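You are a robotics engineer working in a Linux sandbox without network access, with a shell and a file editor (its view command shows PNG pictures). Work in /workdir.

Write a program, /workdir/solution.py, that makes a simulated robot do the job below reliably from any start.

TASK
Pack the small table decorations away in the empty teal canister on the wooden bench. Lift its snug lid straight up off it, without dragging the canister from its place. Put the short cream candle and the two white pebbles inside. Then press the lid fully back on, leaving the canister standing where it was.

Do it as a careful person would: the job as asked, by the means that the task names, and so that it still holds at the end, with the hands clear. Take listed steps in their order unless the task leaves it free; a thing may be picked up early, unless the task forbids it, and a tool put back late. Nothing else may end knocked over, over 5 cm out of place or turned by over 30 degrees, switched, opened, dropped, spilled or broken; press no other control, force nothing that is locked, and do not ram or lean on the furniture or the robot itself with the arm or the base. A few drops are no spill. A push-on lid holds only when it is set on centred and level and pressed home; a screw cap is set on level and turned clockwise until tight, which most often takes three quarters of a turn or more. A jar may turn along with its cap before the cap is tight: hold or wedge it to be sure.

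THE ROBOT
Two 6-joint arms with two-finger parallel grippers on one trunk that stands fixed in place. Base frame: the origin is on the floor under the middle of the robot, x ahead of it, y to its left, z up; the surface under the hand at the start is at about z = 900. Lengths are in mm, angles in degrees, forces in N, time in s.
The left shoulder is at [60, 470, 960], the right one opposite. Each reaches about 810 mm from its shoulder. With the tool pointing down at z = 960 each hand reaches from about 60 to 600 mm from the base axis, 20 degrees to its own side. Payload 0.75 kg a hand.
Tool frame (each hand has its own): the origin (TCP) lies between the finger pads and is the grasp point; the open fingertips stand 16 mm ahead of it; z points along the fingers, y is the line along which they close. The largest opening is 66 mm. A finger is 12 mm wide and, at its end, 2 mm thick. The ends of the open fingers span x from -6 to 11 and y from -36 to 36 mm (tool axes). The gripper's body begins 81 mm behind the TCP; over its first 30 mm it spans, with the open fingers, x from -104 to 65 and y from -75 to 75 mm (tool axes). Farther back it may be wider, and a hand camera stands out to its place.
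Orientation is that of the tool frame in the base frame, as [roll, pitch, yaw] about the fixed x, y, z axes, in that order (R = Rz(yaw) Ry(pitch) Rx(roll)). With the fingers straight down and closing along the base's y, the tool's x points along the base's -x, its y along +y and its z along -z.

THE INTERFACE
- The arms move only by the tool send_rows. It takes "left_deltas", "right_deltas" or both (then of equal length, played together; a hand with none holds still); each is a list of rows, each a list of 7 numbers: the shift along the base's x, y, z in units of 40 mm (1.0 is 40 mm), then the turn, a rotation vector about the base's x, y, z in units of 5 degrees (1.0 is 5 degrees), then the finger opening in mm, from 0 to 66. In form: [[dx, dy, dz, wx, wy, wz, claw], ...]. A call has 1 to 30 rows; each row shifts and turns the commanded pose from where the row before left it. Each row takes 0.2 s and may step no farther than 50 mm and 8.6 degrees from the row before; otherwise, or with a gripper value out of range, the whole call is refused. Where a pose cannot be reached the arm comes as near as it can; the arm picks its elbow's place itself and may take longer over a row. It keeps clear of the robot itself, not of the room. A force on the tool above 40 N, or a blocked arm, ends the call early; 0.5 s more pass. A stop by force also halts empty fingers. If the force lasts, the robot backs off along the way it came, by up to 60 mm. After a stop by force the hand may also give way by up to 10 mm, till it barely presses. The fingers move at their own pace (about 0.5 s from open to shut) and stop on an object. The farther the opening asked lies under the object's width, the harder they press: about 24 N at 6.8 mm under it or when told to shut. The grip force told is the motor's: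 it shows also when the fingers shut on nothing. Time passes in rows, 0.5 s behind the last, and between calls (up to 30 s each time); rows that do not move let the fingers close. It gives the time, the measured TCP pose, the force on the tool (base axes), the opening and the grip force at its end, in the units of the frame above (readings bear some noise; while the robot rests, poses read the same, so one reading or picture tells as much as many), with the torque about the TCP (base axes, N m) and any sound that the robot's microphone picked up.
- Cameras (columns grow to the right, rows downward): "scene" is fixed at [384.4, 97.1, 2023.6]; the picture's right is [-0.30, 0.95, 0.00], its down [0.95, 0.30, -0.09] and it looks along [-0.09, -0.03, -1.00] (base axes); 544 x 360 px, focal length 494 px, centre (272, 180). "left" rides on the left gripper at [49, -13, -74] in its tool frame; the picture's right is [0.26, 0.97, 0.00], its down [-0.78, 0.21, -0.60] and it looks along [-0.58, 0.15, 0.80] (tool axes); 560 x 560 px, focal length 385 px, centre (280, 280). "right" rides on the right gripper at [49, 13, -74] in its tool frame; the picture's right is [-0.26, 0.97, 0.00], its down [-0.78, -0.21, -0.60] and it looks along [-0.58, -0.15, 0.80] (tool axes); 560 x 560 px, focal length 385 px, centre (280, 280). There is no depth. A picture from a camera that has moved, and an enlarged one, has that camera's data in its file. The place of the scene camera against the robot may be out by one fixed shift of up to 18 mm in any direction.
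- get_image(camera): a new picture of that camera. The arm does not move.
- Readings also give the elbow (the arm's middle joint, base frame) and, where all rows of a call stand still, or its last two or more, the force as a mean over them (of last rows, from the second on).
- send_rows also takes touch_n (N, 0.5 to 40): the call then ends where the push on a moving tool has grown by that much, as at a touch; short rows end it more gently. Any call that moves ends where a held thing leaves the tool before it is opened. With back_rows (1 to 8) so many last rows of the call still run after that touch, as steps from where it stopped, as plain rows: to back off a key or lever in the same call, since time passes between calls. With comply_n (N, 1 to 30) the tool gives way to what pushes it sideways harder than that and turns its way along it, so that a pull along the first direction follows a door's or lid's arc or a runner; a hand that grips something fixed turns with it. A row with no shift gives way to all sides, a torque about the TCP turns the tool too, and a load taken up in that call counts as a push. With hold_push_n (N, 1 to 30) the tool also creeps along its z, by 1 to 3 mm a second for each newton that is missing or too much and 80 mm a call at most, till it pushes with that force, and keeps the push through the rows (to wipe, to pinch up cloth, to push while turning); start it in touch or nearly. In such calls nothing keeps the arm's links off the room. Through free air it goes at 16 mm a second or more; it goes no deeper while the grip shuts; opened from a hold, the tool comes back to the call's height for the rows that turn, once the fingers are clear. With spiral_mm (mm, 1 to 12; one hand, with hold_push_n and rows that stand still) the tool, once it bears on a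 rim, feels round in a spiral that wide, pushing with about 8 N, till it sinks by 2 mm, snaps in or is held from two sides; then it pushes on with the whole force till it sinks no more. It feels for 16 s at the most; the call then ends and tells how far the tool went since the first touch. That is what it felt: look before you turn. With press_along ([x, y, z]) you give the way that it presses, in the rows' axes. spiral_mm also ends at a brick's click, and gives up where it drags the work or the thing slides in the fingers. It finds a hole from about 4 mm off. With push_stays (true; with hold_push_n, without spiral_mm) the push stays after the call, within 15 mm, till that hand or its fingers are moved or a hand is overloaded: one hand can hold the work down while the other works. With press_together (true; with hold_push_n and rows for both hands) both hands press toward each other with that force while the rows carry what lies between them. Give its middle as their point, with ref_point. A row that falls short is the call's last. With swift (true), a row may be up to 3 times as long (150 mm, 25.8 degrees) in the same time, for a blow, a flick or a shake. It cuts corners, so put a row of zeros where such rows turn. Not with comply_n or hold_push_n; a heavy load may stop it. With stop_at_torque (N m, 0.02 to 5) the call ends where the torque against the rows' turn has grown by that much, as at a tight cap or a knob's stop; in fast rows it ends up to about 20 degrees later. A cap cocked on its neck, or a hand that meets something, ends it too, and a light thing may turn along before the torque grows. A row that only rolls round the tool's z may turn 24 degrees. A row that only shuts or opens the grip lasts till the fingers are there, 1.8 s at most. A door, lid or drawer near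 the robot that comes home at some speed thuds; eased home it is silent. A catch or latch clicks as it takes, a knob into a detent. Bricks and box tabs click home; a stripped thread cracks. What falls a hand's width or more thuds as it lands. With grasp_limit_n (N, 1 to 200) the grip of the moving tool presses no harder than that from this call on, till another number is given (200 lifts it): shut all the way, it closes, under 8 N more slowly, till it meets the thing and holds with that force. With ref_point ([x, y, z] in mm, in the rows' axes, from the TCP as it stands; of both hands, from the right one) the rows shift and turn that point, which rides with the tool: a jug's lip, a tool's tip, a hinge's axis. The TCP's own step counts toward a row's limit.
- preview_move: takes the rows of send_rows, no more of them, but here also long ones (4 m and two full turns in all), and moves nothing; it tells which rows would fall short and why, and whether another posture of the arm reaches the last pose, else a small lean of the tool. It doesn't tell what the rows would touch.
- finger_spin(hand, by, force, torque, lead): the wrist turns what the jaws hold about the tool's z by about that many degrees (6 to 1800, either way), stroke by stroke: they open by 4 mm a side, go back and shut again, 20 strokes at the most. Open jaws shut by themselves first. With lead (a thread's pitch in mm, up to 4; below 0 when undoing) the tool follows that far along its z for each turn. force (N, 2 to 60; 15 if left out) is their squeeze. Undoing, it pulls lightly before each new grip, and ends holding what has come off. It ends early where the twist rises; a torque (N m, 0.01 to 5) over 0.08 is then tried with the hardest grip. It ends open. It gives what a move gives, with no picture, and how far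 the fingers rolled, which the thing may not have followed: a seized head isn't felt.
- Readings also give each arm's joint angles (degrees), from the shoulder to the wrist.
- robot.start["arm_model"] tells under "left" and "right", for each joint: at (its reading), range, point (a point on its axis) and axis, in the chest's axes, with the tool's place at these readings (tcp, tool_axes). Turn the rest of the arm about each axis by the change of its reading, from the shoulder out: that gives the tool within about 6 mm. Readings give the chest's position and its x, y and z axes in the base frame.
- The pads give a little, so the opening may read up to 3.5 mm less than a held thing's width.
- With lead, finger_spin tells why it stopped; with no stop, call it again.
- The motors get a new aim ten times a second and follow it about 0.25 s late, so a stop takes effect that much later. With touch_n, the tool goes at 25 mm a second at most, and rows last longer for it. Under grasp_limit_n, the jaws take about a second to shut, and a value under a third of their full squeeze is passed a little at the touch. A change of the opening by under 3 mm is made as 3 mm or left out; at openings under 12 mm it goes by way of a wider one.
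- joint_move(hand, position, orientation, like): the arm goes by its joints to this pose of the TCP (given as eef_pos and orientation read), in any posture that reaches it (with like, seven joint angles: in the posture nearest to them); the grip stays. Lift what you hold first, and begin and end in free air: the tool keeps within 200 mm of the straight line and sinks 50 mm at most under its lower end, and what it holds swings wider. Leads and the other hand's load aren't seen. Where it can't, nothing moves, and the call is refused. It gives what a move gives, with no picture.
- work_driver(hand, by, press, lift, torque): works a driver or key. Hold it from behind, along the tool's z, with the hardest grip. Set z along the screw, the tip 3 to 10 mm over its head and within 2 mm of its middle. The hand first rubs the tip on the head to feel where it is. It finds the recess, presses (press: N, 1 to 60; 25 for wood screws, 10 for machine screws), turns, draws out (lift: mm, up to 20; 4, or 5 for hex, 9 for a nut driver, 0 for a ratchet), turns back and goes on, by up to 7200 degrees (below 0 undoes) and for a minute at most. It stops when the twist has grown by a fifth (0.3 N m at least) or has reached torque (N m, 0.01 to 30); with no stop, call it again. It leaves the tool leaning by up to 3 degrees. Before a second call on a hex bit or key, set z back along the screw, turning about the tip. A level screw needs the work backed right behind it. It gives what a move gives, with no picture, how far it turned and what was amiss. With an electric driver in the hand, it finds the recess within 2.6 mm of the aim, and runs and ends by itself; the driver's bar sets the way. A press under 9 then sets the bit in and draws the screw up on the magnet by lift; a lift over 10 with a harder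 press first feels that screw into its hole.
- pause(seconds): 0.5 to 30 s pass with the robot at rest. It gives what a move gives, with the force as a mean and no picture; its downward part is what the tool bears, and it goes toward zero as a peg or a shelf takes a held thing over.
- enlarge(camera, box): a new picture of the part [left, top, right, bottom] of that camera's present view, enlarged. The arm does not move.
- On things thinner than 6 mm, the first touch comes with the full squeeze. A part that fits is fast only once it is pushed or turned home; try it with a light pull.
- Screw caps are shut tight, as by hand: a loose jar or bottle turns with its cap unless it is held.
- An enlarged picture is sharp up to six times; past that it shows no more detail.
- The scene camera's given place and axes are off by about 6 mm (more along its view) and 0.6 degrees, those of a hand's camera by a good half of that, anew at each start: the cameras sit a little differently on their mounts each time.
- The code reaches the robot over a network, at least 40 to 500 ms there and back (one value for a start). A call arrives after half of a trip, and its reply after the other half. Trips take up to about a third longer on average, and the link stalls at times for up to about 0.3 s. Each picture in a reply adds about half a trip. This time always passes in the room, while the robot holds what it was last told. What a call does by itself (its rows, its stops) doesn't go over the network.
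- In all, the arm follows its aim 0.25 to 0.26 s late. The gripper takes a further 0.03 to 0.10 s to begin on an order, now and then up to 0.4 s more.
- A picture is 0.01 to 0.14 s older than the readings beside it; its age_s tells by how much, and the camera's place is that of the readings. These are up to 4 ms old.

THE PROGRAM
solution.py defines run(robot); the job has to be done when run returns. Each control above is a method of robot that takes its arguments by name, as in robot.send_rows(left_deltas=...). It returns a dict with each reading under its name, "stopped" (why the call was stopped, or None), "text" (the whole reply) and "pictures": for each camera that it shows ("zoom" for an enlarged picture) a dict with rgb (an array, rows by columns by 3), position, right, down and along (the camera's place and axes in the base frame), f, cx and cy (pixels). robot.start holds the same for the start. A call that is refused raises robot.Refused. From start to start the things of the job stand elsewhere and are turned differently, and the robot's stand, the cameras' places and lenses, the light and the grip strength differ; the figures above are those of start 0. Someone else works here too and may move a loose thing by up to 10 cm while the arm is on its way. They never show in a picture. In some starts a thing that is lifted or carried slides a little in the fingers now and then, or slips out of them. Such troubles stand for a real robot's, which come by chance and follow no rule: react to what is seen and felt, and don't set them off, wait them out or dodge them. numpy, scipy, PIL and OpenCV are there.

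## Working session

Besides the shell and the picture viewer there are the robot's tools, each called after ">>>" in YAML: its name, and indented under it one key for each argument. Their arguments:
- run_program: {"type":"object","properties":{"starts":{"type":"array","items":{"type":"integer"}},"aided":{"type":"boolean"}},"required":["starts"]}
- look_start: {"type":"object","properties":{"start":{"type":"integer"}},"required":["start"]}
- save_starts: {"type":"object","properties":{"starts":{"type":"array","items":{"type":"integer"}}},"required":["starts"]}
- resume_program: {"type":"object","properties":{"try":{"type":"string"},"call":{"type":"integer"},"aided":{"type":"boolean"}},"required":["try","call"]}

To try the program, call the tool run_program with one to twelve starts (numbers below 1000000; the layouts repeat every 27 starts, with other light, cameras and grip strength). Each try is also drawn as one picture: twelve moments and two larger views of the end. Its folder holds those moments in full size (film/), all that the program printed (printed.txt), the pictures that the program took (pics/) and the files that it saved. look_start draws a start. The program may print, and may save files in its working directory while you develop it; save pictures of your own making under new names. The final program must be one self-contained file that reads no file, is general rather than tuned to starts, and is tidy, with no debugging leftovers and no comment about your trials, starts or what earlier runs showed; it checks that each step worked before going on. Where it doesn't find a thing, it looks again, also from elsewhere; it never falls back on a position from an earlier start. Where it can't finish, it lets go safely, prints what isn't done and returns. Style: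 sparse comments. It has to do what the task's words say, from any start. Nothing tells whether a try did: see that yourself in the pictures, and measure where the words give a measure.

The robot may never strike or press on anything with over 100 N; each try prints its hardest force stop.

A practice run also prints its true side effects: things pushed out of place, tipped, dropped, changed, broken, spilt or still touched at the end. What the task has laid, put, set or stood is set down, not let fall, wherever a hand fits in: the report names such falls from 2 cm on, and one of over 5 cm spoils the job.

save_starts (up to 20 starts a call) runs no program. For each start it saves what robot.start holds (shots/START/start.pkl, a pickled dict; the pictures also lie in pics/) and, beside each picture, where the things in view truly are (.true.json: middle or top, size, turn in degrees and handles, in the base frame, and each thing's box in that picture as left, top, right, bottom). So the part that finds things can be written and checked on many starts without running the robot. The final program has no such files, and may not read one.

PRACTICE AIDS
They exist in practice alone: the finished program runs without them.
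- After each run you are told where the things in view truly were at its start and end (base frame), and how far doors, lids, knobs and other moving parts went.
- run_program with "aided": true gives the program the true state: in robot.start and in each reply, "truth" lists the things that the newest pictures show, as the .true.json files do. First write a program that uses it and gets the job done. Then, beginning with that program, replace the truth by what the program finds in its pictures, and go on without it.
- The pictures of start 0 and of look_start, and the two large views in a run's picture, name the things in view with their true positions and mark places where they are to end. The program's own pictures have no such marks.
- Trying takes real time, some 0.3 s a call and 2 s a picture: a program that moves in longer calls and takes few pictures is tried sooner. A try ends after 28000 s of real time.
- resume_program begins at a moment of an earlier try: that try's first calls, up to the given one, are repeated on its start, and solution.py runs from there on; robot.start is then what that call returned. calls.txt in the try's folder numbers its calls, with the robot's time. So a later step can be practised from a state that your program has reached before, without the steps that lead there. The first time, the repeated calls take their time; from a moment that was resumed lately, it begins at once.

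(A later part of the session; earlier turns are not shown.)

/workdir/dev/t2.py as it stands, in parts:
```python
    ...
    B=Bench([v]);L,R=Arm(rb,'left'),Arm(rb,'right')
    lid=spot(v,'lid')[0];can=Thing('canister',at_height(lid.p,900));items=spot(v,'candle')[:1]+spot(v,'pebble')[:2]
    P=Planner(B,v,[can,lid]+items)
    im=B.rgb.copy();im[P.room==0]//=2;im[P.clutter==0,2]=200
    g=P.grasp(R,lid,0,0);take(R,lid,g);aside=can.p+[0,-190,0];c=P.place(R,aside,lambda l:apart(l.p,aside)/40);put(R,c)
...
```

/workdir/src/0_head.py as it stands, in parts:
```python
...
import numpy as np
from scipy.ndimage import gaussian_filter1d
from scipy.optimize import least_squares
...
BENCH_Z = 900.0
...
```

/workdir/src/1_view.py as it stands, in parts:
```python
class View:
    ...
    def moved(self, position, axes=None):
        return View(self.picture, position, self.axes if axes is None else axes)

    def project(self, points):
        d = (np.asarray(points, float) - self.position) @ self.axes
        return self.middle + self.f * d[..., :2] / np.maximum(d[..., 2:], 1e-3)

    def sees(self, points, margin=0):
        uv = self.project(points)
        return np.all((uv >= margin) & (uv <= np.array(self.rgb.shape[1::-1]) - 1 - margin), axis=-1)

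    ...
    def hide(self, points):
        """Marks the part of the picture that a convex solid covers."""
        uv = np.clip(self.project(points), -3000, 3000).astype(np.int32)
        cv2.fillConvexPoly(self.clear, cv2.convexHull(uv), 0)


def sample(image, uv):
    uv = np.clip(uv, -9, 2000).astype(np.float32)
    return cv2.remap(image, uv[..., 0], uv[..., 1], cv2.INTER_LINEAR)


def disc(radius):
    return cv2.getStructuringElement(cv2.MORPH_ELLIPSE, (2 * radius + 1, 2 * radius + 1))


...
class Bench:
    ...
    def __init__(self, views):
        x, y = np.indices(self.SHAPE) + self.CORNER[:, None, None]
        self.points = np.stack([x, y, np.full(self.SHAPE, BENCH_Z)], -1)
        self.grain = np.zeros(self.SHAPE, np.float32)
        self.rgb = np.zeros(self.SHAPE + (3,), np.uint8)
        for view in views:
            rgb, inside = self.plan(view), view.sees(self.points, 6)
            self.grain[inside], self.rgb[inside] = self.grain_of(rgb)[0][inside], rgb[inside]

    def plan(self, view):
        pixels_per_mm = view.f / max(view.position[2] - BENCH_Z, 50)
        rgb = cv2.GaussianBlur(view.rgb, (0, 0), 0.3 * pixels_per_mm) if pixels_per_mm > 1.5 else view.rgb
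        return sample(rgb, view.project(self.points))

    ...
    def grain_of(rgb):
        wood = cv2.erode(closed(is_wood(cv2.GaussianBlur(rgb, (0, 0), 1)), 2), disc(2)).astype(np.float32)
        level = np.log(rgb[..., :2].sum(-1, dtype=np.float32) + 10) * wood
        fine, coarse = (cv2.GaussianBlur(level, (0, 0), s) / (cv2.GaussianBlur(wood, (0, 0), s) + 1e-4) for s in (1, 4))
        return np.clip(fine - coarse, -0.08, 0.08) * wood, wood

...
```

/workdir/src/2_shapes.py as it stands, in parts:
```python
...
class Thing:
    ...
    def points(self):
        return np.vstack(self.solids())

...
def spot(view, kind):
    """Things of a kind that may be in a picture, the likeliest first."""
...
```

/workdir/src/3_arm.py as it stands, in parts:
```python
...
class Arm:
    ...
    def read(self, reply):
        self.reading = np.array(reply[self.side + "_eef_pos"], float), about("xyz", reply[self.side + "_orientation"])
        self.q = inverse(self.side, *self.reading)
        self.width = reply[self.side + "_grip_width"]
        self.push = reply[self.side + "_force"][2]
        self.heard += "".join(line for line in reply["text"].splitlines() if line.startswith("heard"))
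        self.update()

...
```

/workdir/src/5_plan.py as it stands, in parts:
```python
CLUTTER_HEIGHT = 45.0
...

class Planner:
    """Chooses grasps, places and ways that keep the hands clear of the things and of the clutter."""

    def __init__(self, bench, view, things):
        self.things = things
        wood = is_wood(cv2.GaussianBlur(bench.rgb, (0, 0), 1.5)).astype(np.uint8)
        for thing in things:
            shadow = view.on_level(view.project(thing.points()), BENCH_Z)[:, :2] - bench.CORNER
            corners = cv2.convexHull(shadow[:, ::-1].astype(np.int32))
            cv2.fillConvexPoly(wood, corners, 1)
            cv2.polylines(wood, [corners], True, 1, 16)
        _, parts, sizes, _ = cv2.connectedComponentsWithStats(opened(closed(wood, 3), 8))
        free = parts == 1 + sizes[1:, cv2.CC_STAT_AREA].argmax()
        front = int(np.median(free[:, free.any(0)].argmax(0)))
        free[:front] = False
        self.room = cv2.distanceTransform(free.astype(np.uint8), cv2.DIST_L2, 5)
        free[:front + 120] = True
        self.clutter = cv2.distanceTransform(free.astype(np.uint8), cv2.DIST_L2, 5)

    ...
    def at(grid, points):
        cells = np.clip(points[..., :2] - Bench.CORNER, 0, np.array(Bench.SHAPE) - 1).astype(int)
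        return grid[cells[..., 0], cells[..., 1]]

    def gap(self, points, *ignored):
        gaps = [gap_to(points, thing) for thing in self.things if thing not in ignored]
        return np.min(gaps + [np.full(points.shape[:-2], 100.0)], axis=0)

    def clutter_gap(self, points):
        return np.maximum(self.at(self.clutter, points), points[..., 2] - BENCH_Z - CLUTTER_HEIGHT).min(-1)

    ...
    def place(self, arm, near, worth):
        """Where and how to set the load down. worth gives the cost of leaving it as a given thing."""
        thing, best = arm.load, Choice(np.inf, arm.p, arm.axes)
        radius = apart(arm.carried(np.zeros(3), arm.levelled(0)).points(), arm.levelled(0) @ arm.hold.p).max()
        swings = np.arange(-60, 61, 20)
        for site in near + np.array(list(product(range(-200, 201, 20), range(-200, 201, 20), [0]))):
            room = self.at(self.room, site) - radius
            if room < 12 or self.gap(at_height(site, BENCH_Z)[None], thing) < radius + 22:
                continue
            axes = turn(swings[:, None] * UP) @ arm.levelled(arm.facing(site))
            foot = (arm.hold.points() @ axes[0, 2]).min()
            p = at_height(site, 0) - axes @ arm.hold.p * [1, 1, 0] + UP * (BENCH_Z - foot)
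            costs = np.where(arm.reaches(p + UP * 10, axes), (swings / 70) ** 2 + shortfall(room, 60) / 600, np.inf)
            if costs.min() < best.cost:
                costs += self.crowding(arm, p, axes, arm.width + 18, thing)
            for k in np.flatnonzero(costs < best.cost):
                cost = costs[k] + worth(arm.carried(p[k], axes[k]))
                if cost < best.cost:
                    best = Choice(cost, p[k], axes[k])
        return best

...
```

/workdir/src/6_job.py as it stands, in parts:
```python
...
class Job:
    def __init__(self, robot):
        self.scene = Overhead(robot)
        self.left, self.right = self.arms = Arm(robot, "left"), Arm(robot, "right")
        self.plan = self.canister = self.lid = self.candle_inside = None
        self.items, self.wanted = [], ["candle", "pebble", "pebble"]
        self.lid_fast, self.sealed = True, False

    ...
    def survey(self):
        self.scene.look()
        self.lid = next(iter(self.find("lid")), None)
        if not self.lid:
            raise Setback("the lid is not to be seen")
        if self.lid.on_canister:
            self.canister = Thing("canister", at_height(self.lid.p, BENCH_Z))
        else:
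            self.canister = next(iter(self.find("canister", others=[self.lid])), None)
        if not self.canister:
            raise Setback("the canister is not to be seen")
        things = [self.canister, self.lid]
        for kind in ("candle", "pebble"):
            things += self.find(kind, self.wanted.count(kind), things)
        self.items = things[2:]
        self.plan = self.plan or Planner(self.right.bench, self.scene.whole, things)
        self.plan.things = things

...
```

View /workdir/dev/v.png

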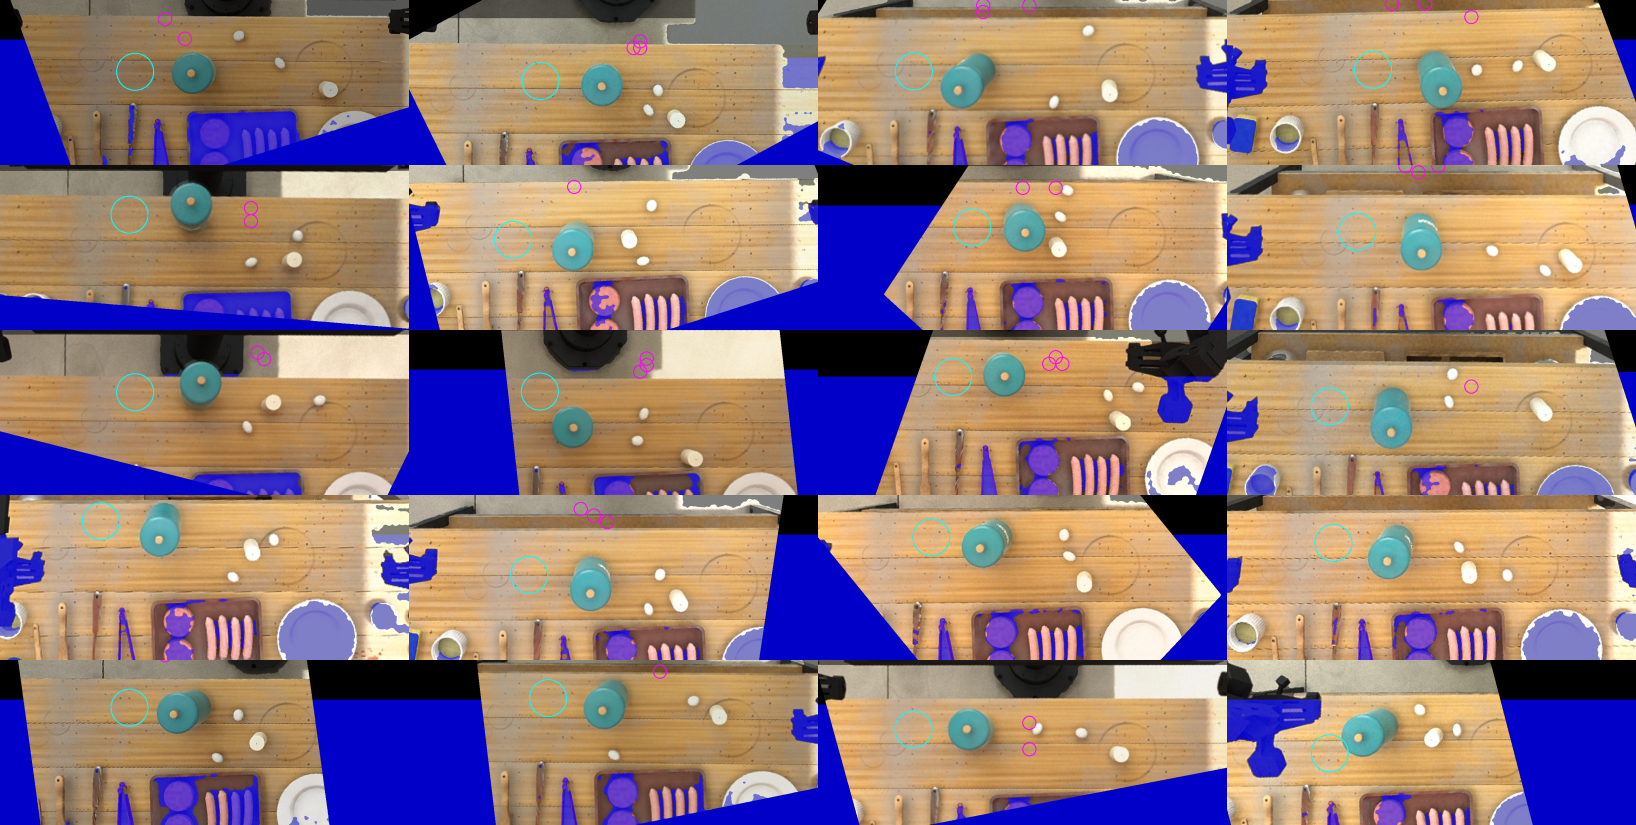

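```bash
cd /workdir; python3 - <<'E'
s=open('src/5_plan.py').read()
a=s.index('    def __init__(self, bench, view, things):');b=s.index('    def gap(self, points')
s=s[:a]+'''    def __init__(self, view, things):
        self.things = things
        self.front, self.back = clear_strip(view, things)

'''+s[b:]
s=s.replace('''class Planner:''','''def clear_strip(view, things):
    """The x of the bench's front edge and of the clutter at its back, either side of the things."""
    view = view.moved(view.position)
    for thing in things:
        view.hide(thing.points())
    x, y = np.mgrid[200:700:2, -300:300:4]
    uv = view.project(np.stack([x, y, np.full(x.shape, BENCH_Z)], -1))
    seen = cv2.erode(sample(view.clear, uv), disc(2)) > 0
    red, green, _ = np.moveaxis(np.log(cv2.blur(sample(view.rgb, uv), (3, 3)) + 5.0), -1, 0)
    middle = np.median([thing.p[0] for thing in things])
    near = seen & (abs(x - middle) < 30)
    light, hue = (level - np.median(level[near]) for level in (red, green - red))
    wood = seen & (light > -0.22) & (hue > -0.06) & (hue < 0.1)
    bare = median_filter(wood.sum(1) / (seen.sum(1) + 5), 7) > 0.65
    rows = x[~bare, 0]
    return rows[rows < middle].max(initial=200), rows[rows > middle].min(initial=700) - 20


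class Planner:''')
s=s.replace("np.maximum(self.at(self.clutter, points), points[..., 2] - BENCH_Z - CLUTTER_HEIGHT)","np.maximum(self.back - points[..., 0], points[..., 2] - BENCH_Z - CLUTTER_HEIGHT)")
s=s.replace("room = self.at(self.room, site) - radius","room = min(site[0] - self.front, self.back - site[0]) - radius")
open('src/5_plan.py','w').write(s)
s=open('src/0_head.py').read().replace("import gaussian_filter1d","import gaussian_filter1d, median_filter");open('src/0_head.py','w').write(s)
s=open('src/6_job.py').read().replace("Planner(self.right.bench, self.scene.whole, things)","Planner(self.scene.whole, things)");open('src/6_job.py','w').write(s)
s=open('src/1_view.py').read()
s=s.replace('''        self.rgb = np.zeros(self.SHAPE + (3,), np.uint8)
        for view in views:
            rgb, inside = self.plan(view), view.sees(self.points, 6)
            self.grain[inside], self.rgb[inside] = self.grain_of(rgb)[0][inside], rgb[inside]
''','''        for view in views:
            inside = view.sees(self.points, 6)
            self.grain[inside] = self.grain_of(self.plan(view))[0][inside]
''');open('src/1_view.py','w').write(s)
s=open('dev/t2.py').read()
s=s.replace("P=Planner(B,v,","P=Planner(v,").replace("im=B.rgb.copy();im[P.room==0]//=2;im[P.clutter==0,2]=200","im=B.plan(v);im[:P.front-200,:,2]=255;im[P.back-200:,:,2]=255;print('strip',P.front,P.back,P.back-P.front,end=' ')").replace("lid=spot(v,'lid')[0];","lid=spot(v,'lid')[0];lid.p[2]=1021;")
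open('dev/t2.py','w').write(s)
E
python3 dev/t2.py | sed 's/| in.*//'
```

```text
strip 252 492 240 0 can [417.3 -40.3] m0.96 lid c6.3 sw0 l25 -> [ -40. -190.] c1.0 sw0 l25
   candle [467.2 346.7] direct inf | L c0.1 sw10 l25 -> [337.3  20. ] c0.6 sw0 l25 | R c0.6 sw-50 l30 w43 
   pebble [308.4  83.2] direct 0.7 | R c0.7 sw30 l15 w28 
   pebble [390.5 206.5] direct inf | L c1.1 sw70 l25 -> [317.3  60. ] c0.8 sw-40 l25 | R c0.2 sw30 l10 w24 
   8.3s
strip 336 602 266 1 can [445.7 -51.9] m1.00 lid c6.3 sw-10 l25 -> [   0. -190.] c0.1 sw0 l25
   candle [553.4 164. ] direct inf | L c0.1 sw0 l25 -> [405.7 100. ] c1.0 sw0 l25 | R c0.8 sw-20 l35 w43 
   pebble [531.1  84.1] direct inf | L c3.0 sw30 l25 -> [385.7  80. ] c4.2 sw40 l25 | R c2.4 sw-30 l25 w24 
   pebble [472.2 112.9] direct inf | L c0.4 sw40 l25 -> [385.7  80. ] c4.5 sw60 l25 | R c2.4 sw-30 l25 w28 
   6.7s
strip 252 528 276 2 can [ 416.6 -159.6] m1.00 lid c0.0 sw10 l0 -> [   0. -190.] c0.0 sw0 l0
   candle [462.5 241.2] direct inf | L c0.0 sw-10 l25 -> [376.6   0. ] c0.0 sw0 l25 | R c0.0 sw0 l25 w43 
   pebble [504.4  76. ] direct 23.5 | L c0.3 sw30 l25 -> [336.6 -20. ] c0.3 sw-20 l25 | R c0.2 sw30 l10 w25 
   pebble [290.5 178.6] direct 7.8 | L c0.0 sw-10 l25 -> [336.6 -20. ] c0.4 sw-40 l25 | R c0.1 sw20 l10 w29 
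   17.6s
strip 232 438 206 3 can [411.5  -7.8] m1.00 lid c9.0 sw0 l30 -> [ -80. -190.] c2.5 sw0 l30
   candle [372.1 307.3] direct inf | L c0.0 sw0 l25 -> [311.5 120. ] c0.1 sw0 l25 | R c0.1 sw-10 l30 w43 
   pebble [395.8 236.4] direct inf | L c0.0 sw0 l25 -> [ 291.5 -100. ] c1.1 sw0 l25 | R c0.5 sw50 l10 w25 
   pebble [408.1 114. ] direct inf | L c0.7 sw30 l30 -> [ 291.5 -100. ] c0.8 sw0 l30 | R c0.3 sw30 l10 w29 
   10.6s
strip 298 500 202 4 can [350.3 -57.5] m0.85 lid c1.0 sw0 l10 -> [  40. -190.] c1.9 sw0 l10
   candle [492.5 236.2] direct inf | L c5.4 sw30 l35 -> [370.3 120. ] c0.9 sw0 l35 | R c0.7 sw-10 l35 w43 
   pebble [495.1 118.9] direct inf | L c24.7 sw40 l25 -> [350.3 100. ] c5.8 sw-40 l25 | R c4.3 sw-40 l30 w24 
   pebble [416.2 258.9] direct inf | L c0.2 sw30 l25 -> [350.3 100. ] c6.1 sw60 l25 | R c4.3 sw-40 l30 w28 
   6.5s
strip 252 514 262 5 can [ 426.9 -134.8] m0.99 lid c1.0 sw10 l10 -> [ -20. -190.] c0.6 sw0 l10
   candle [417.1  23.7] direct 0.1 | R c0.1 sw0 l25 w43 
   pebble [487.4  67.5] direct 16.7 | L c4.5 sw30 l25 -> [346.9   0. ] c0.0 sw0 l25 | R c0.0 sw0 l10 w25 
   pebble [320.9  93.3] direct 2.7 | R c2.7 sw-30 l20 w33 
   4.2s
strip 250 460 210 6 can [369.2 -22.9] m1.00 lid c4.0 sw0 l20 -> [ -20. -190.] c1.0 sw0 l20
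   candle [439.3  80.6] direct inf | L c12.0 sw60 l10 -> [329.2 160. ] c1.8 sw0 l10 | R c1.7 sw-10 l40 w43 
   pebble [274.9 113.3] direct 1.0 | R c1.0 sw-10 l20 w28 
   pebble [354.3  92.5] direct inf | L c1.0 sw-70 l25 -> [309.2 120. ] c4.4 sw-60 l25 | R c3.1 sw-20 l25 w25 
   3.8s
strip 288 506 218 7 can [402.8 -55.5] m1.00 lid c4.0 sw0 l20 -> [   0. -190.] c0.3 sw0 l20
   candle [475.7 385.4] direct inf | L c0.1 sw0 l25 -> [362.8 100. ] c0.4 sw0 l25 | R c0.4 sw-20 l30 w43 
   pebble [454.8 161. ] direct inf | L c1.9 sw80 l25 -> [342.8  80. ] c2.8 sw40 l25 | R c1.5 sw-30 l20 w29 
   pebble [513.7 319.7] direct inf | L c85.1 sw20 l25 -> [342.8  80. ] c2.5 sw40 l25 | R c1.2 sw-30 l20 w25 
   8.3s
strip 344 546 202 8 can [388.3 -40.1] m0.97 lid c4.0 sw0 l20 -> [  60. -190.] c2.1 sw0 l20
   candle [429.2 172.7] direct inf | L c0.0 sw0 l25 -> [388.3 160. ] c6.0 sw0 l25 | R c3.7 sw0 l45 w43 
   pebble [414.4 324.2] direct inf | L c0.5 sw-40 l25 -> [388.3 160. ] c15.3 sw-60 l25 | R c12.7 sw-20 l45 w29 
   pebble [494.5 107.4] direct inf | L c0.7 sw60 l25 -> [388.3 120. ] c15.0 sw60 l25 | R c12.3 sw-30 l40 w25 
   4.8s
strip 350 550 200 9 can [ 486.2 -153. ] m0.97 lid c2.3 sw0 l15 -> [ -40. -190.] c1.7 sw0 l15
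   candle [581.9 203.7] direct inf | L c15.1 sw10 l20 -> [446.2   0. ] c0.1 sw0 l20 | R c0.1 sw-10 l25 w43 
   pebble [533.7  49.1] direct 49.4 | L c3.4 sw40 l30 -> [426.2 -20. ] c0.2 sw20 l30 | R c0.1 sw20 l10 w28 
   pebble [453.   68.5] direct 7.9 | L c0.1 sw20 l25 -> [426.2   0. ] c0.8 sw-40 l25 | R c0.5 sw30 l15 w25 
   6.7s
strip 234 438 204 10 can [322.  -80.4] m1.00 lid c0.0 sw10 l0 -> [  20. -190.] c1.2 sw0 l0
   candle [467.  263.9] direct inf | L c15.1 sw10 l20 -> [322.  80.] c0.1 sw0 l20 | R c0.1 sw-10 l25 w43 
   pebble [371.1 325.9] direct inf | L c1.2 sw-60 l25 -> [322.  80.] c0.6 sw-40 l25 | R c0.3 sw-10 l15 w28 
   pebble [396.4 235.6] direct inf | L c0.5 sw50 l25 -> [302.  80.] c1.2 sw-20 l25 | R c0.9 sw30 l15 w25 
   7.6s
strip 298 576 278 11 can [ 431.6 -138.9] m1.00 lid c1.0 sw10 l10 -> [   0. -190.] c0.0 sw0 l10
   candle [425.7 299. ] direct inf | L c0.1 sw10 l25 -> [371.6 100. ] c0.2 sw0 l25 | R c0.1 sw0 l30 w43 
   pebble [329.4  41. ] direct 1.3 | R c1.3 sw60 l10 w31 
   pebble [412.2  30.8] direct 1.2 | R c1.2 sw-30 l20 w25 
   4.7s
strip 216 492 276 12 can [ 279.9 -144.4] m0.99 lid c0.0 sw10 l0 -> [  40. -190.] c1.2 sw0 l0
   candle [353.1 119.7] direct 0.1 | R c0.1 sw0 l30 w43 
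   pebble [443.2  65.1] direct 7.5 | L c2.0 sw90 l25 -> [299.9  20. ] c0.5 sw-20 l25 | R c0.4 sw40 l10 w25 
   pebble [330.9 187.7] direct 13.8 | L c0.5 sw50 l25 -> [299.9  20. ] c0.3 sw-20 l25 | R c0.2 sw30 l10 w28 
   14.5s
strip 300 572 272 13 can [442.7 -86. ] m0.99 lid c4.0 sw-10 l20 -> [   0. -190.] c0.0 sw0 l20
   candle [506.9 170. ] direct inf | L c0.1 sw0 l25 -> [382.7  80. ] c0.1 sw0 l25 | R c0.1 sw10 l25 w43 
   pebble [437.2 118.6] direct 11.0 | L c0.0 sw10 l25 -> [362.7  40. ] c1.0 sw-40 l25 | R c0.3 sw20 l10 w30 
   pebble [541.2  84.2] direct inf | L c0.6 sw50 l25 -> [362.7  40. ] c1.2 sw-40 l25 | R c0.5 sw20 l10 w25 
   10.3s
strip 248 458 210 14 can [ 328.7 -106.8] m1.00 lid c0.0 sw0 l0 -> [  20. -190.] c0.9 sw0 l0
   candle [453.2 166.2] direct inf | L c5.8 sw40 l30 -> [368.7  40. ] c0.6 sw0 l30 | R c0.6 sw-20 l20 w43 
   pebble [318.5 105.8] direct 2.8 | R c2.8 sw-10 l20 w33 
   pebble [382.3 121. ] direct 7.3 | L c0.9 sw-60 l25 -> [328.7  60. ] c0.3 sw-40 l25 | R c0.0 sw10 l10 w25 
   6.6s
strip 246 522 276 15 can [ 345.6 -127.1] m0.99 lid c0.0 sw0 l0 -> [   0. -190.] c0.4 sw0 l0
   candle [422.3  91.6] direct 0.7 | R c0.7 sw0 l35 w43 
   pebble [354.6  62.4] direct 0.3 | R c0.3 sw-20 l15 w24 
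   pebble [438.5 207.5] direct inf | L c0.4 sw40 l25 -> [325.6  40. ] c0.4 sw-40 l25 | R c0.1 sw20 l10 w28 
   6.7s
strip 258 520 262 16 can [344.3 -57. ] m0.95 lid c1.0 sw0 l10 -> [  20. -190.] c0.7 sw0 l10
   candle [438.5 147. ] direct inf | L c0.0 sw-10 l25 -> [324.3 140. ] c1.1 sw0 l25 | R c0.7 sw0 l35 w43 
   pebble [364.8  83.7] direct 13.1 | L c0.3 sw40 l25 -> [324.3 120. ] c3.2 sw-60 l25 | R c2.2 sw0 l25 w28 
   pebble [493.3  21.2] direct 58.6 | L c5.1 sw40 l25 -> [324.3 120. ] c2.8 sw40 l25 | R c2.3 sw-10 l25 w24 
   12.2s
strip 238 446 208 17 can [315.7 -28.4] m0.99 lid c1.0 sw10 l10 -> [  20. -190.] c1.1 sw0 l10
   candle [356.8 291.5] direct inf | L c0.1 sw-10 l25 -> [295.7 140. ] c1.1 sw0 l25 | R c0.1 sw-10 l30 w43 
   pebble [483.7 -17.9] direct 344.3 | L c348.2 sw-20 l25 -> [275.7 140. ] c5.0 sw0 l25 | R c2.2 sw0 l25 w24 
   pebble [320.5 220.5] direct inf | L c0.1 sw-20 l25 -> [275.7 140. ] c5.2 sw-40 l25 | R c2.2 sw0 l25 w28 
   10.7s
strip 318 582 264 18 can [ 410.8 -160.5] m0.96 lid c0.0 sw10 l0 -> [  20. -190.] c0.5 sw0 l0
   candle [482.6 265.8] direct inf | L c0.0 sw10 l25 -> [470.8   0. ] c0.1 sw0 l25 | R c0.1 sw-10 l25 w43 
   pebble [408.2  24.3] direct 3.3 | R c3.3 sw-50 l20 w29 
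   pebble [420.2 156.7] direct inf | L c0.7 sw-40 l25 -> [390.8   0. ] c0.2 sw-20 l25 | R c0.1 sw20 l10 w27 
   6.3s
strip 302 574 272 19 can [ 402.1 -178.4] m0.99 lid c0.0 sw0 l0 -> [   0. -190.] c0.4 sw0 l0
   candle [427.2  -7.8] direct 0.1 | R c0.1 sw0 l25 w43 
   pebble [348.8 -53.9] direct 0.8 | R c0.8 sw10 l5 w30 
   pebble [409.1  57.6] direct 3.2 | R c3.2 sw-30 l25 w26 
   3.3s
```

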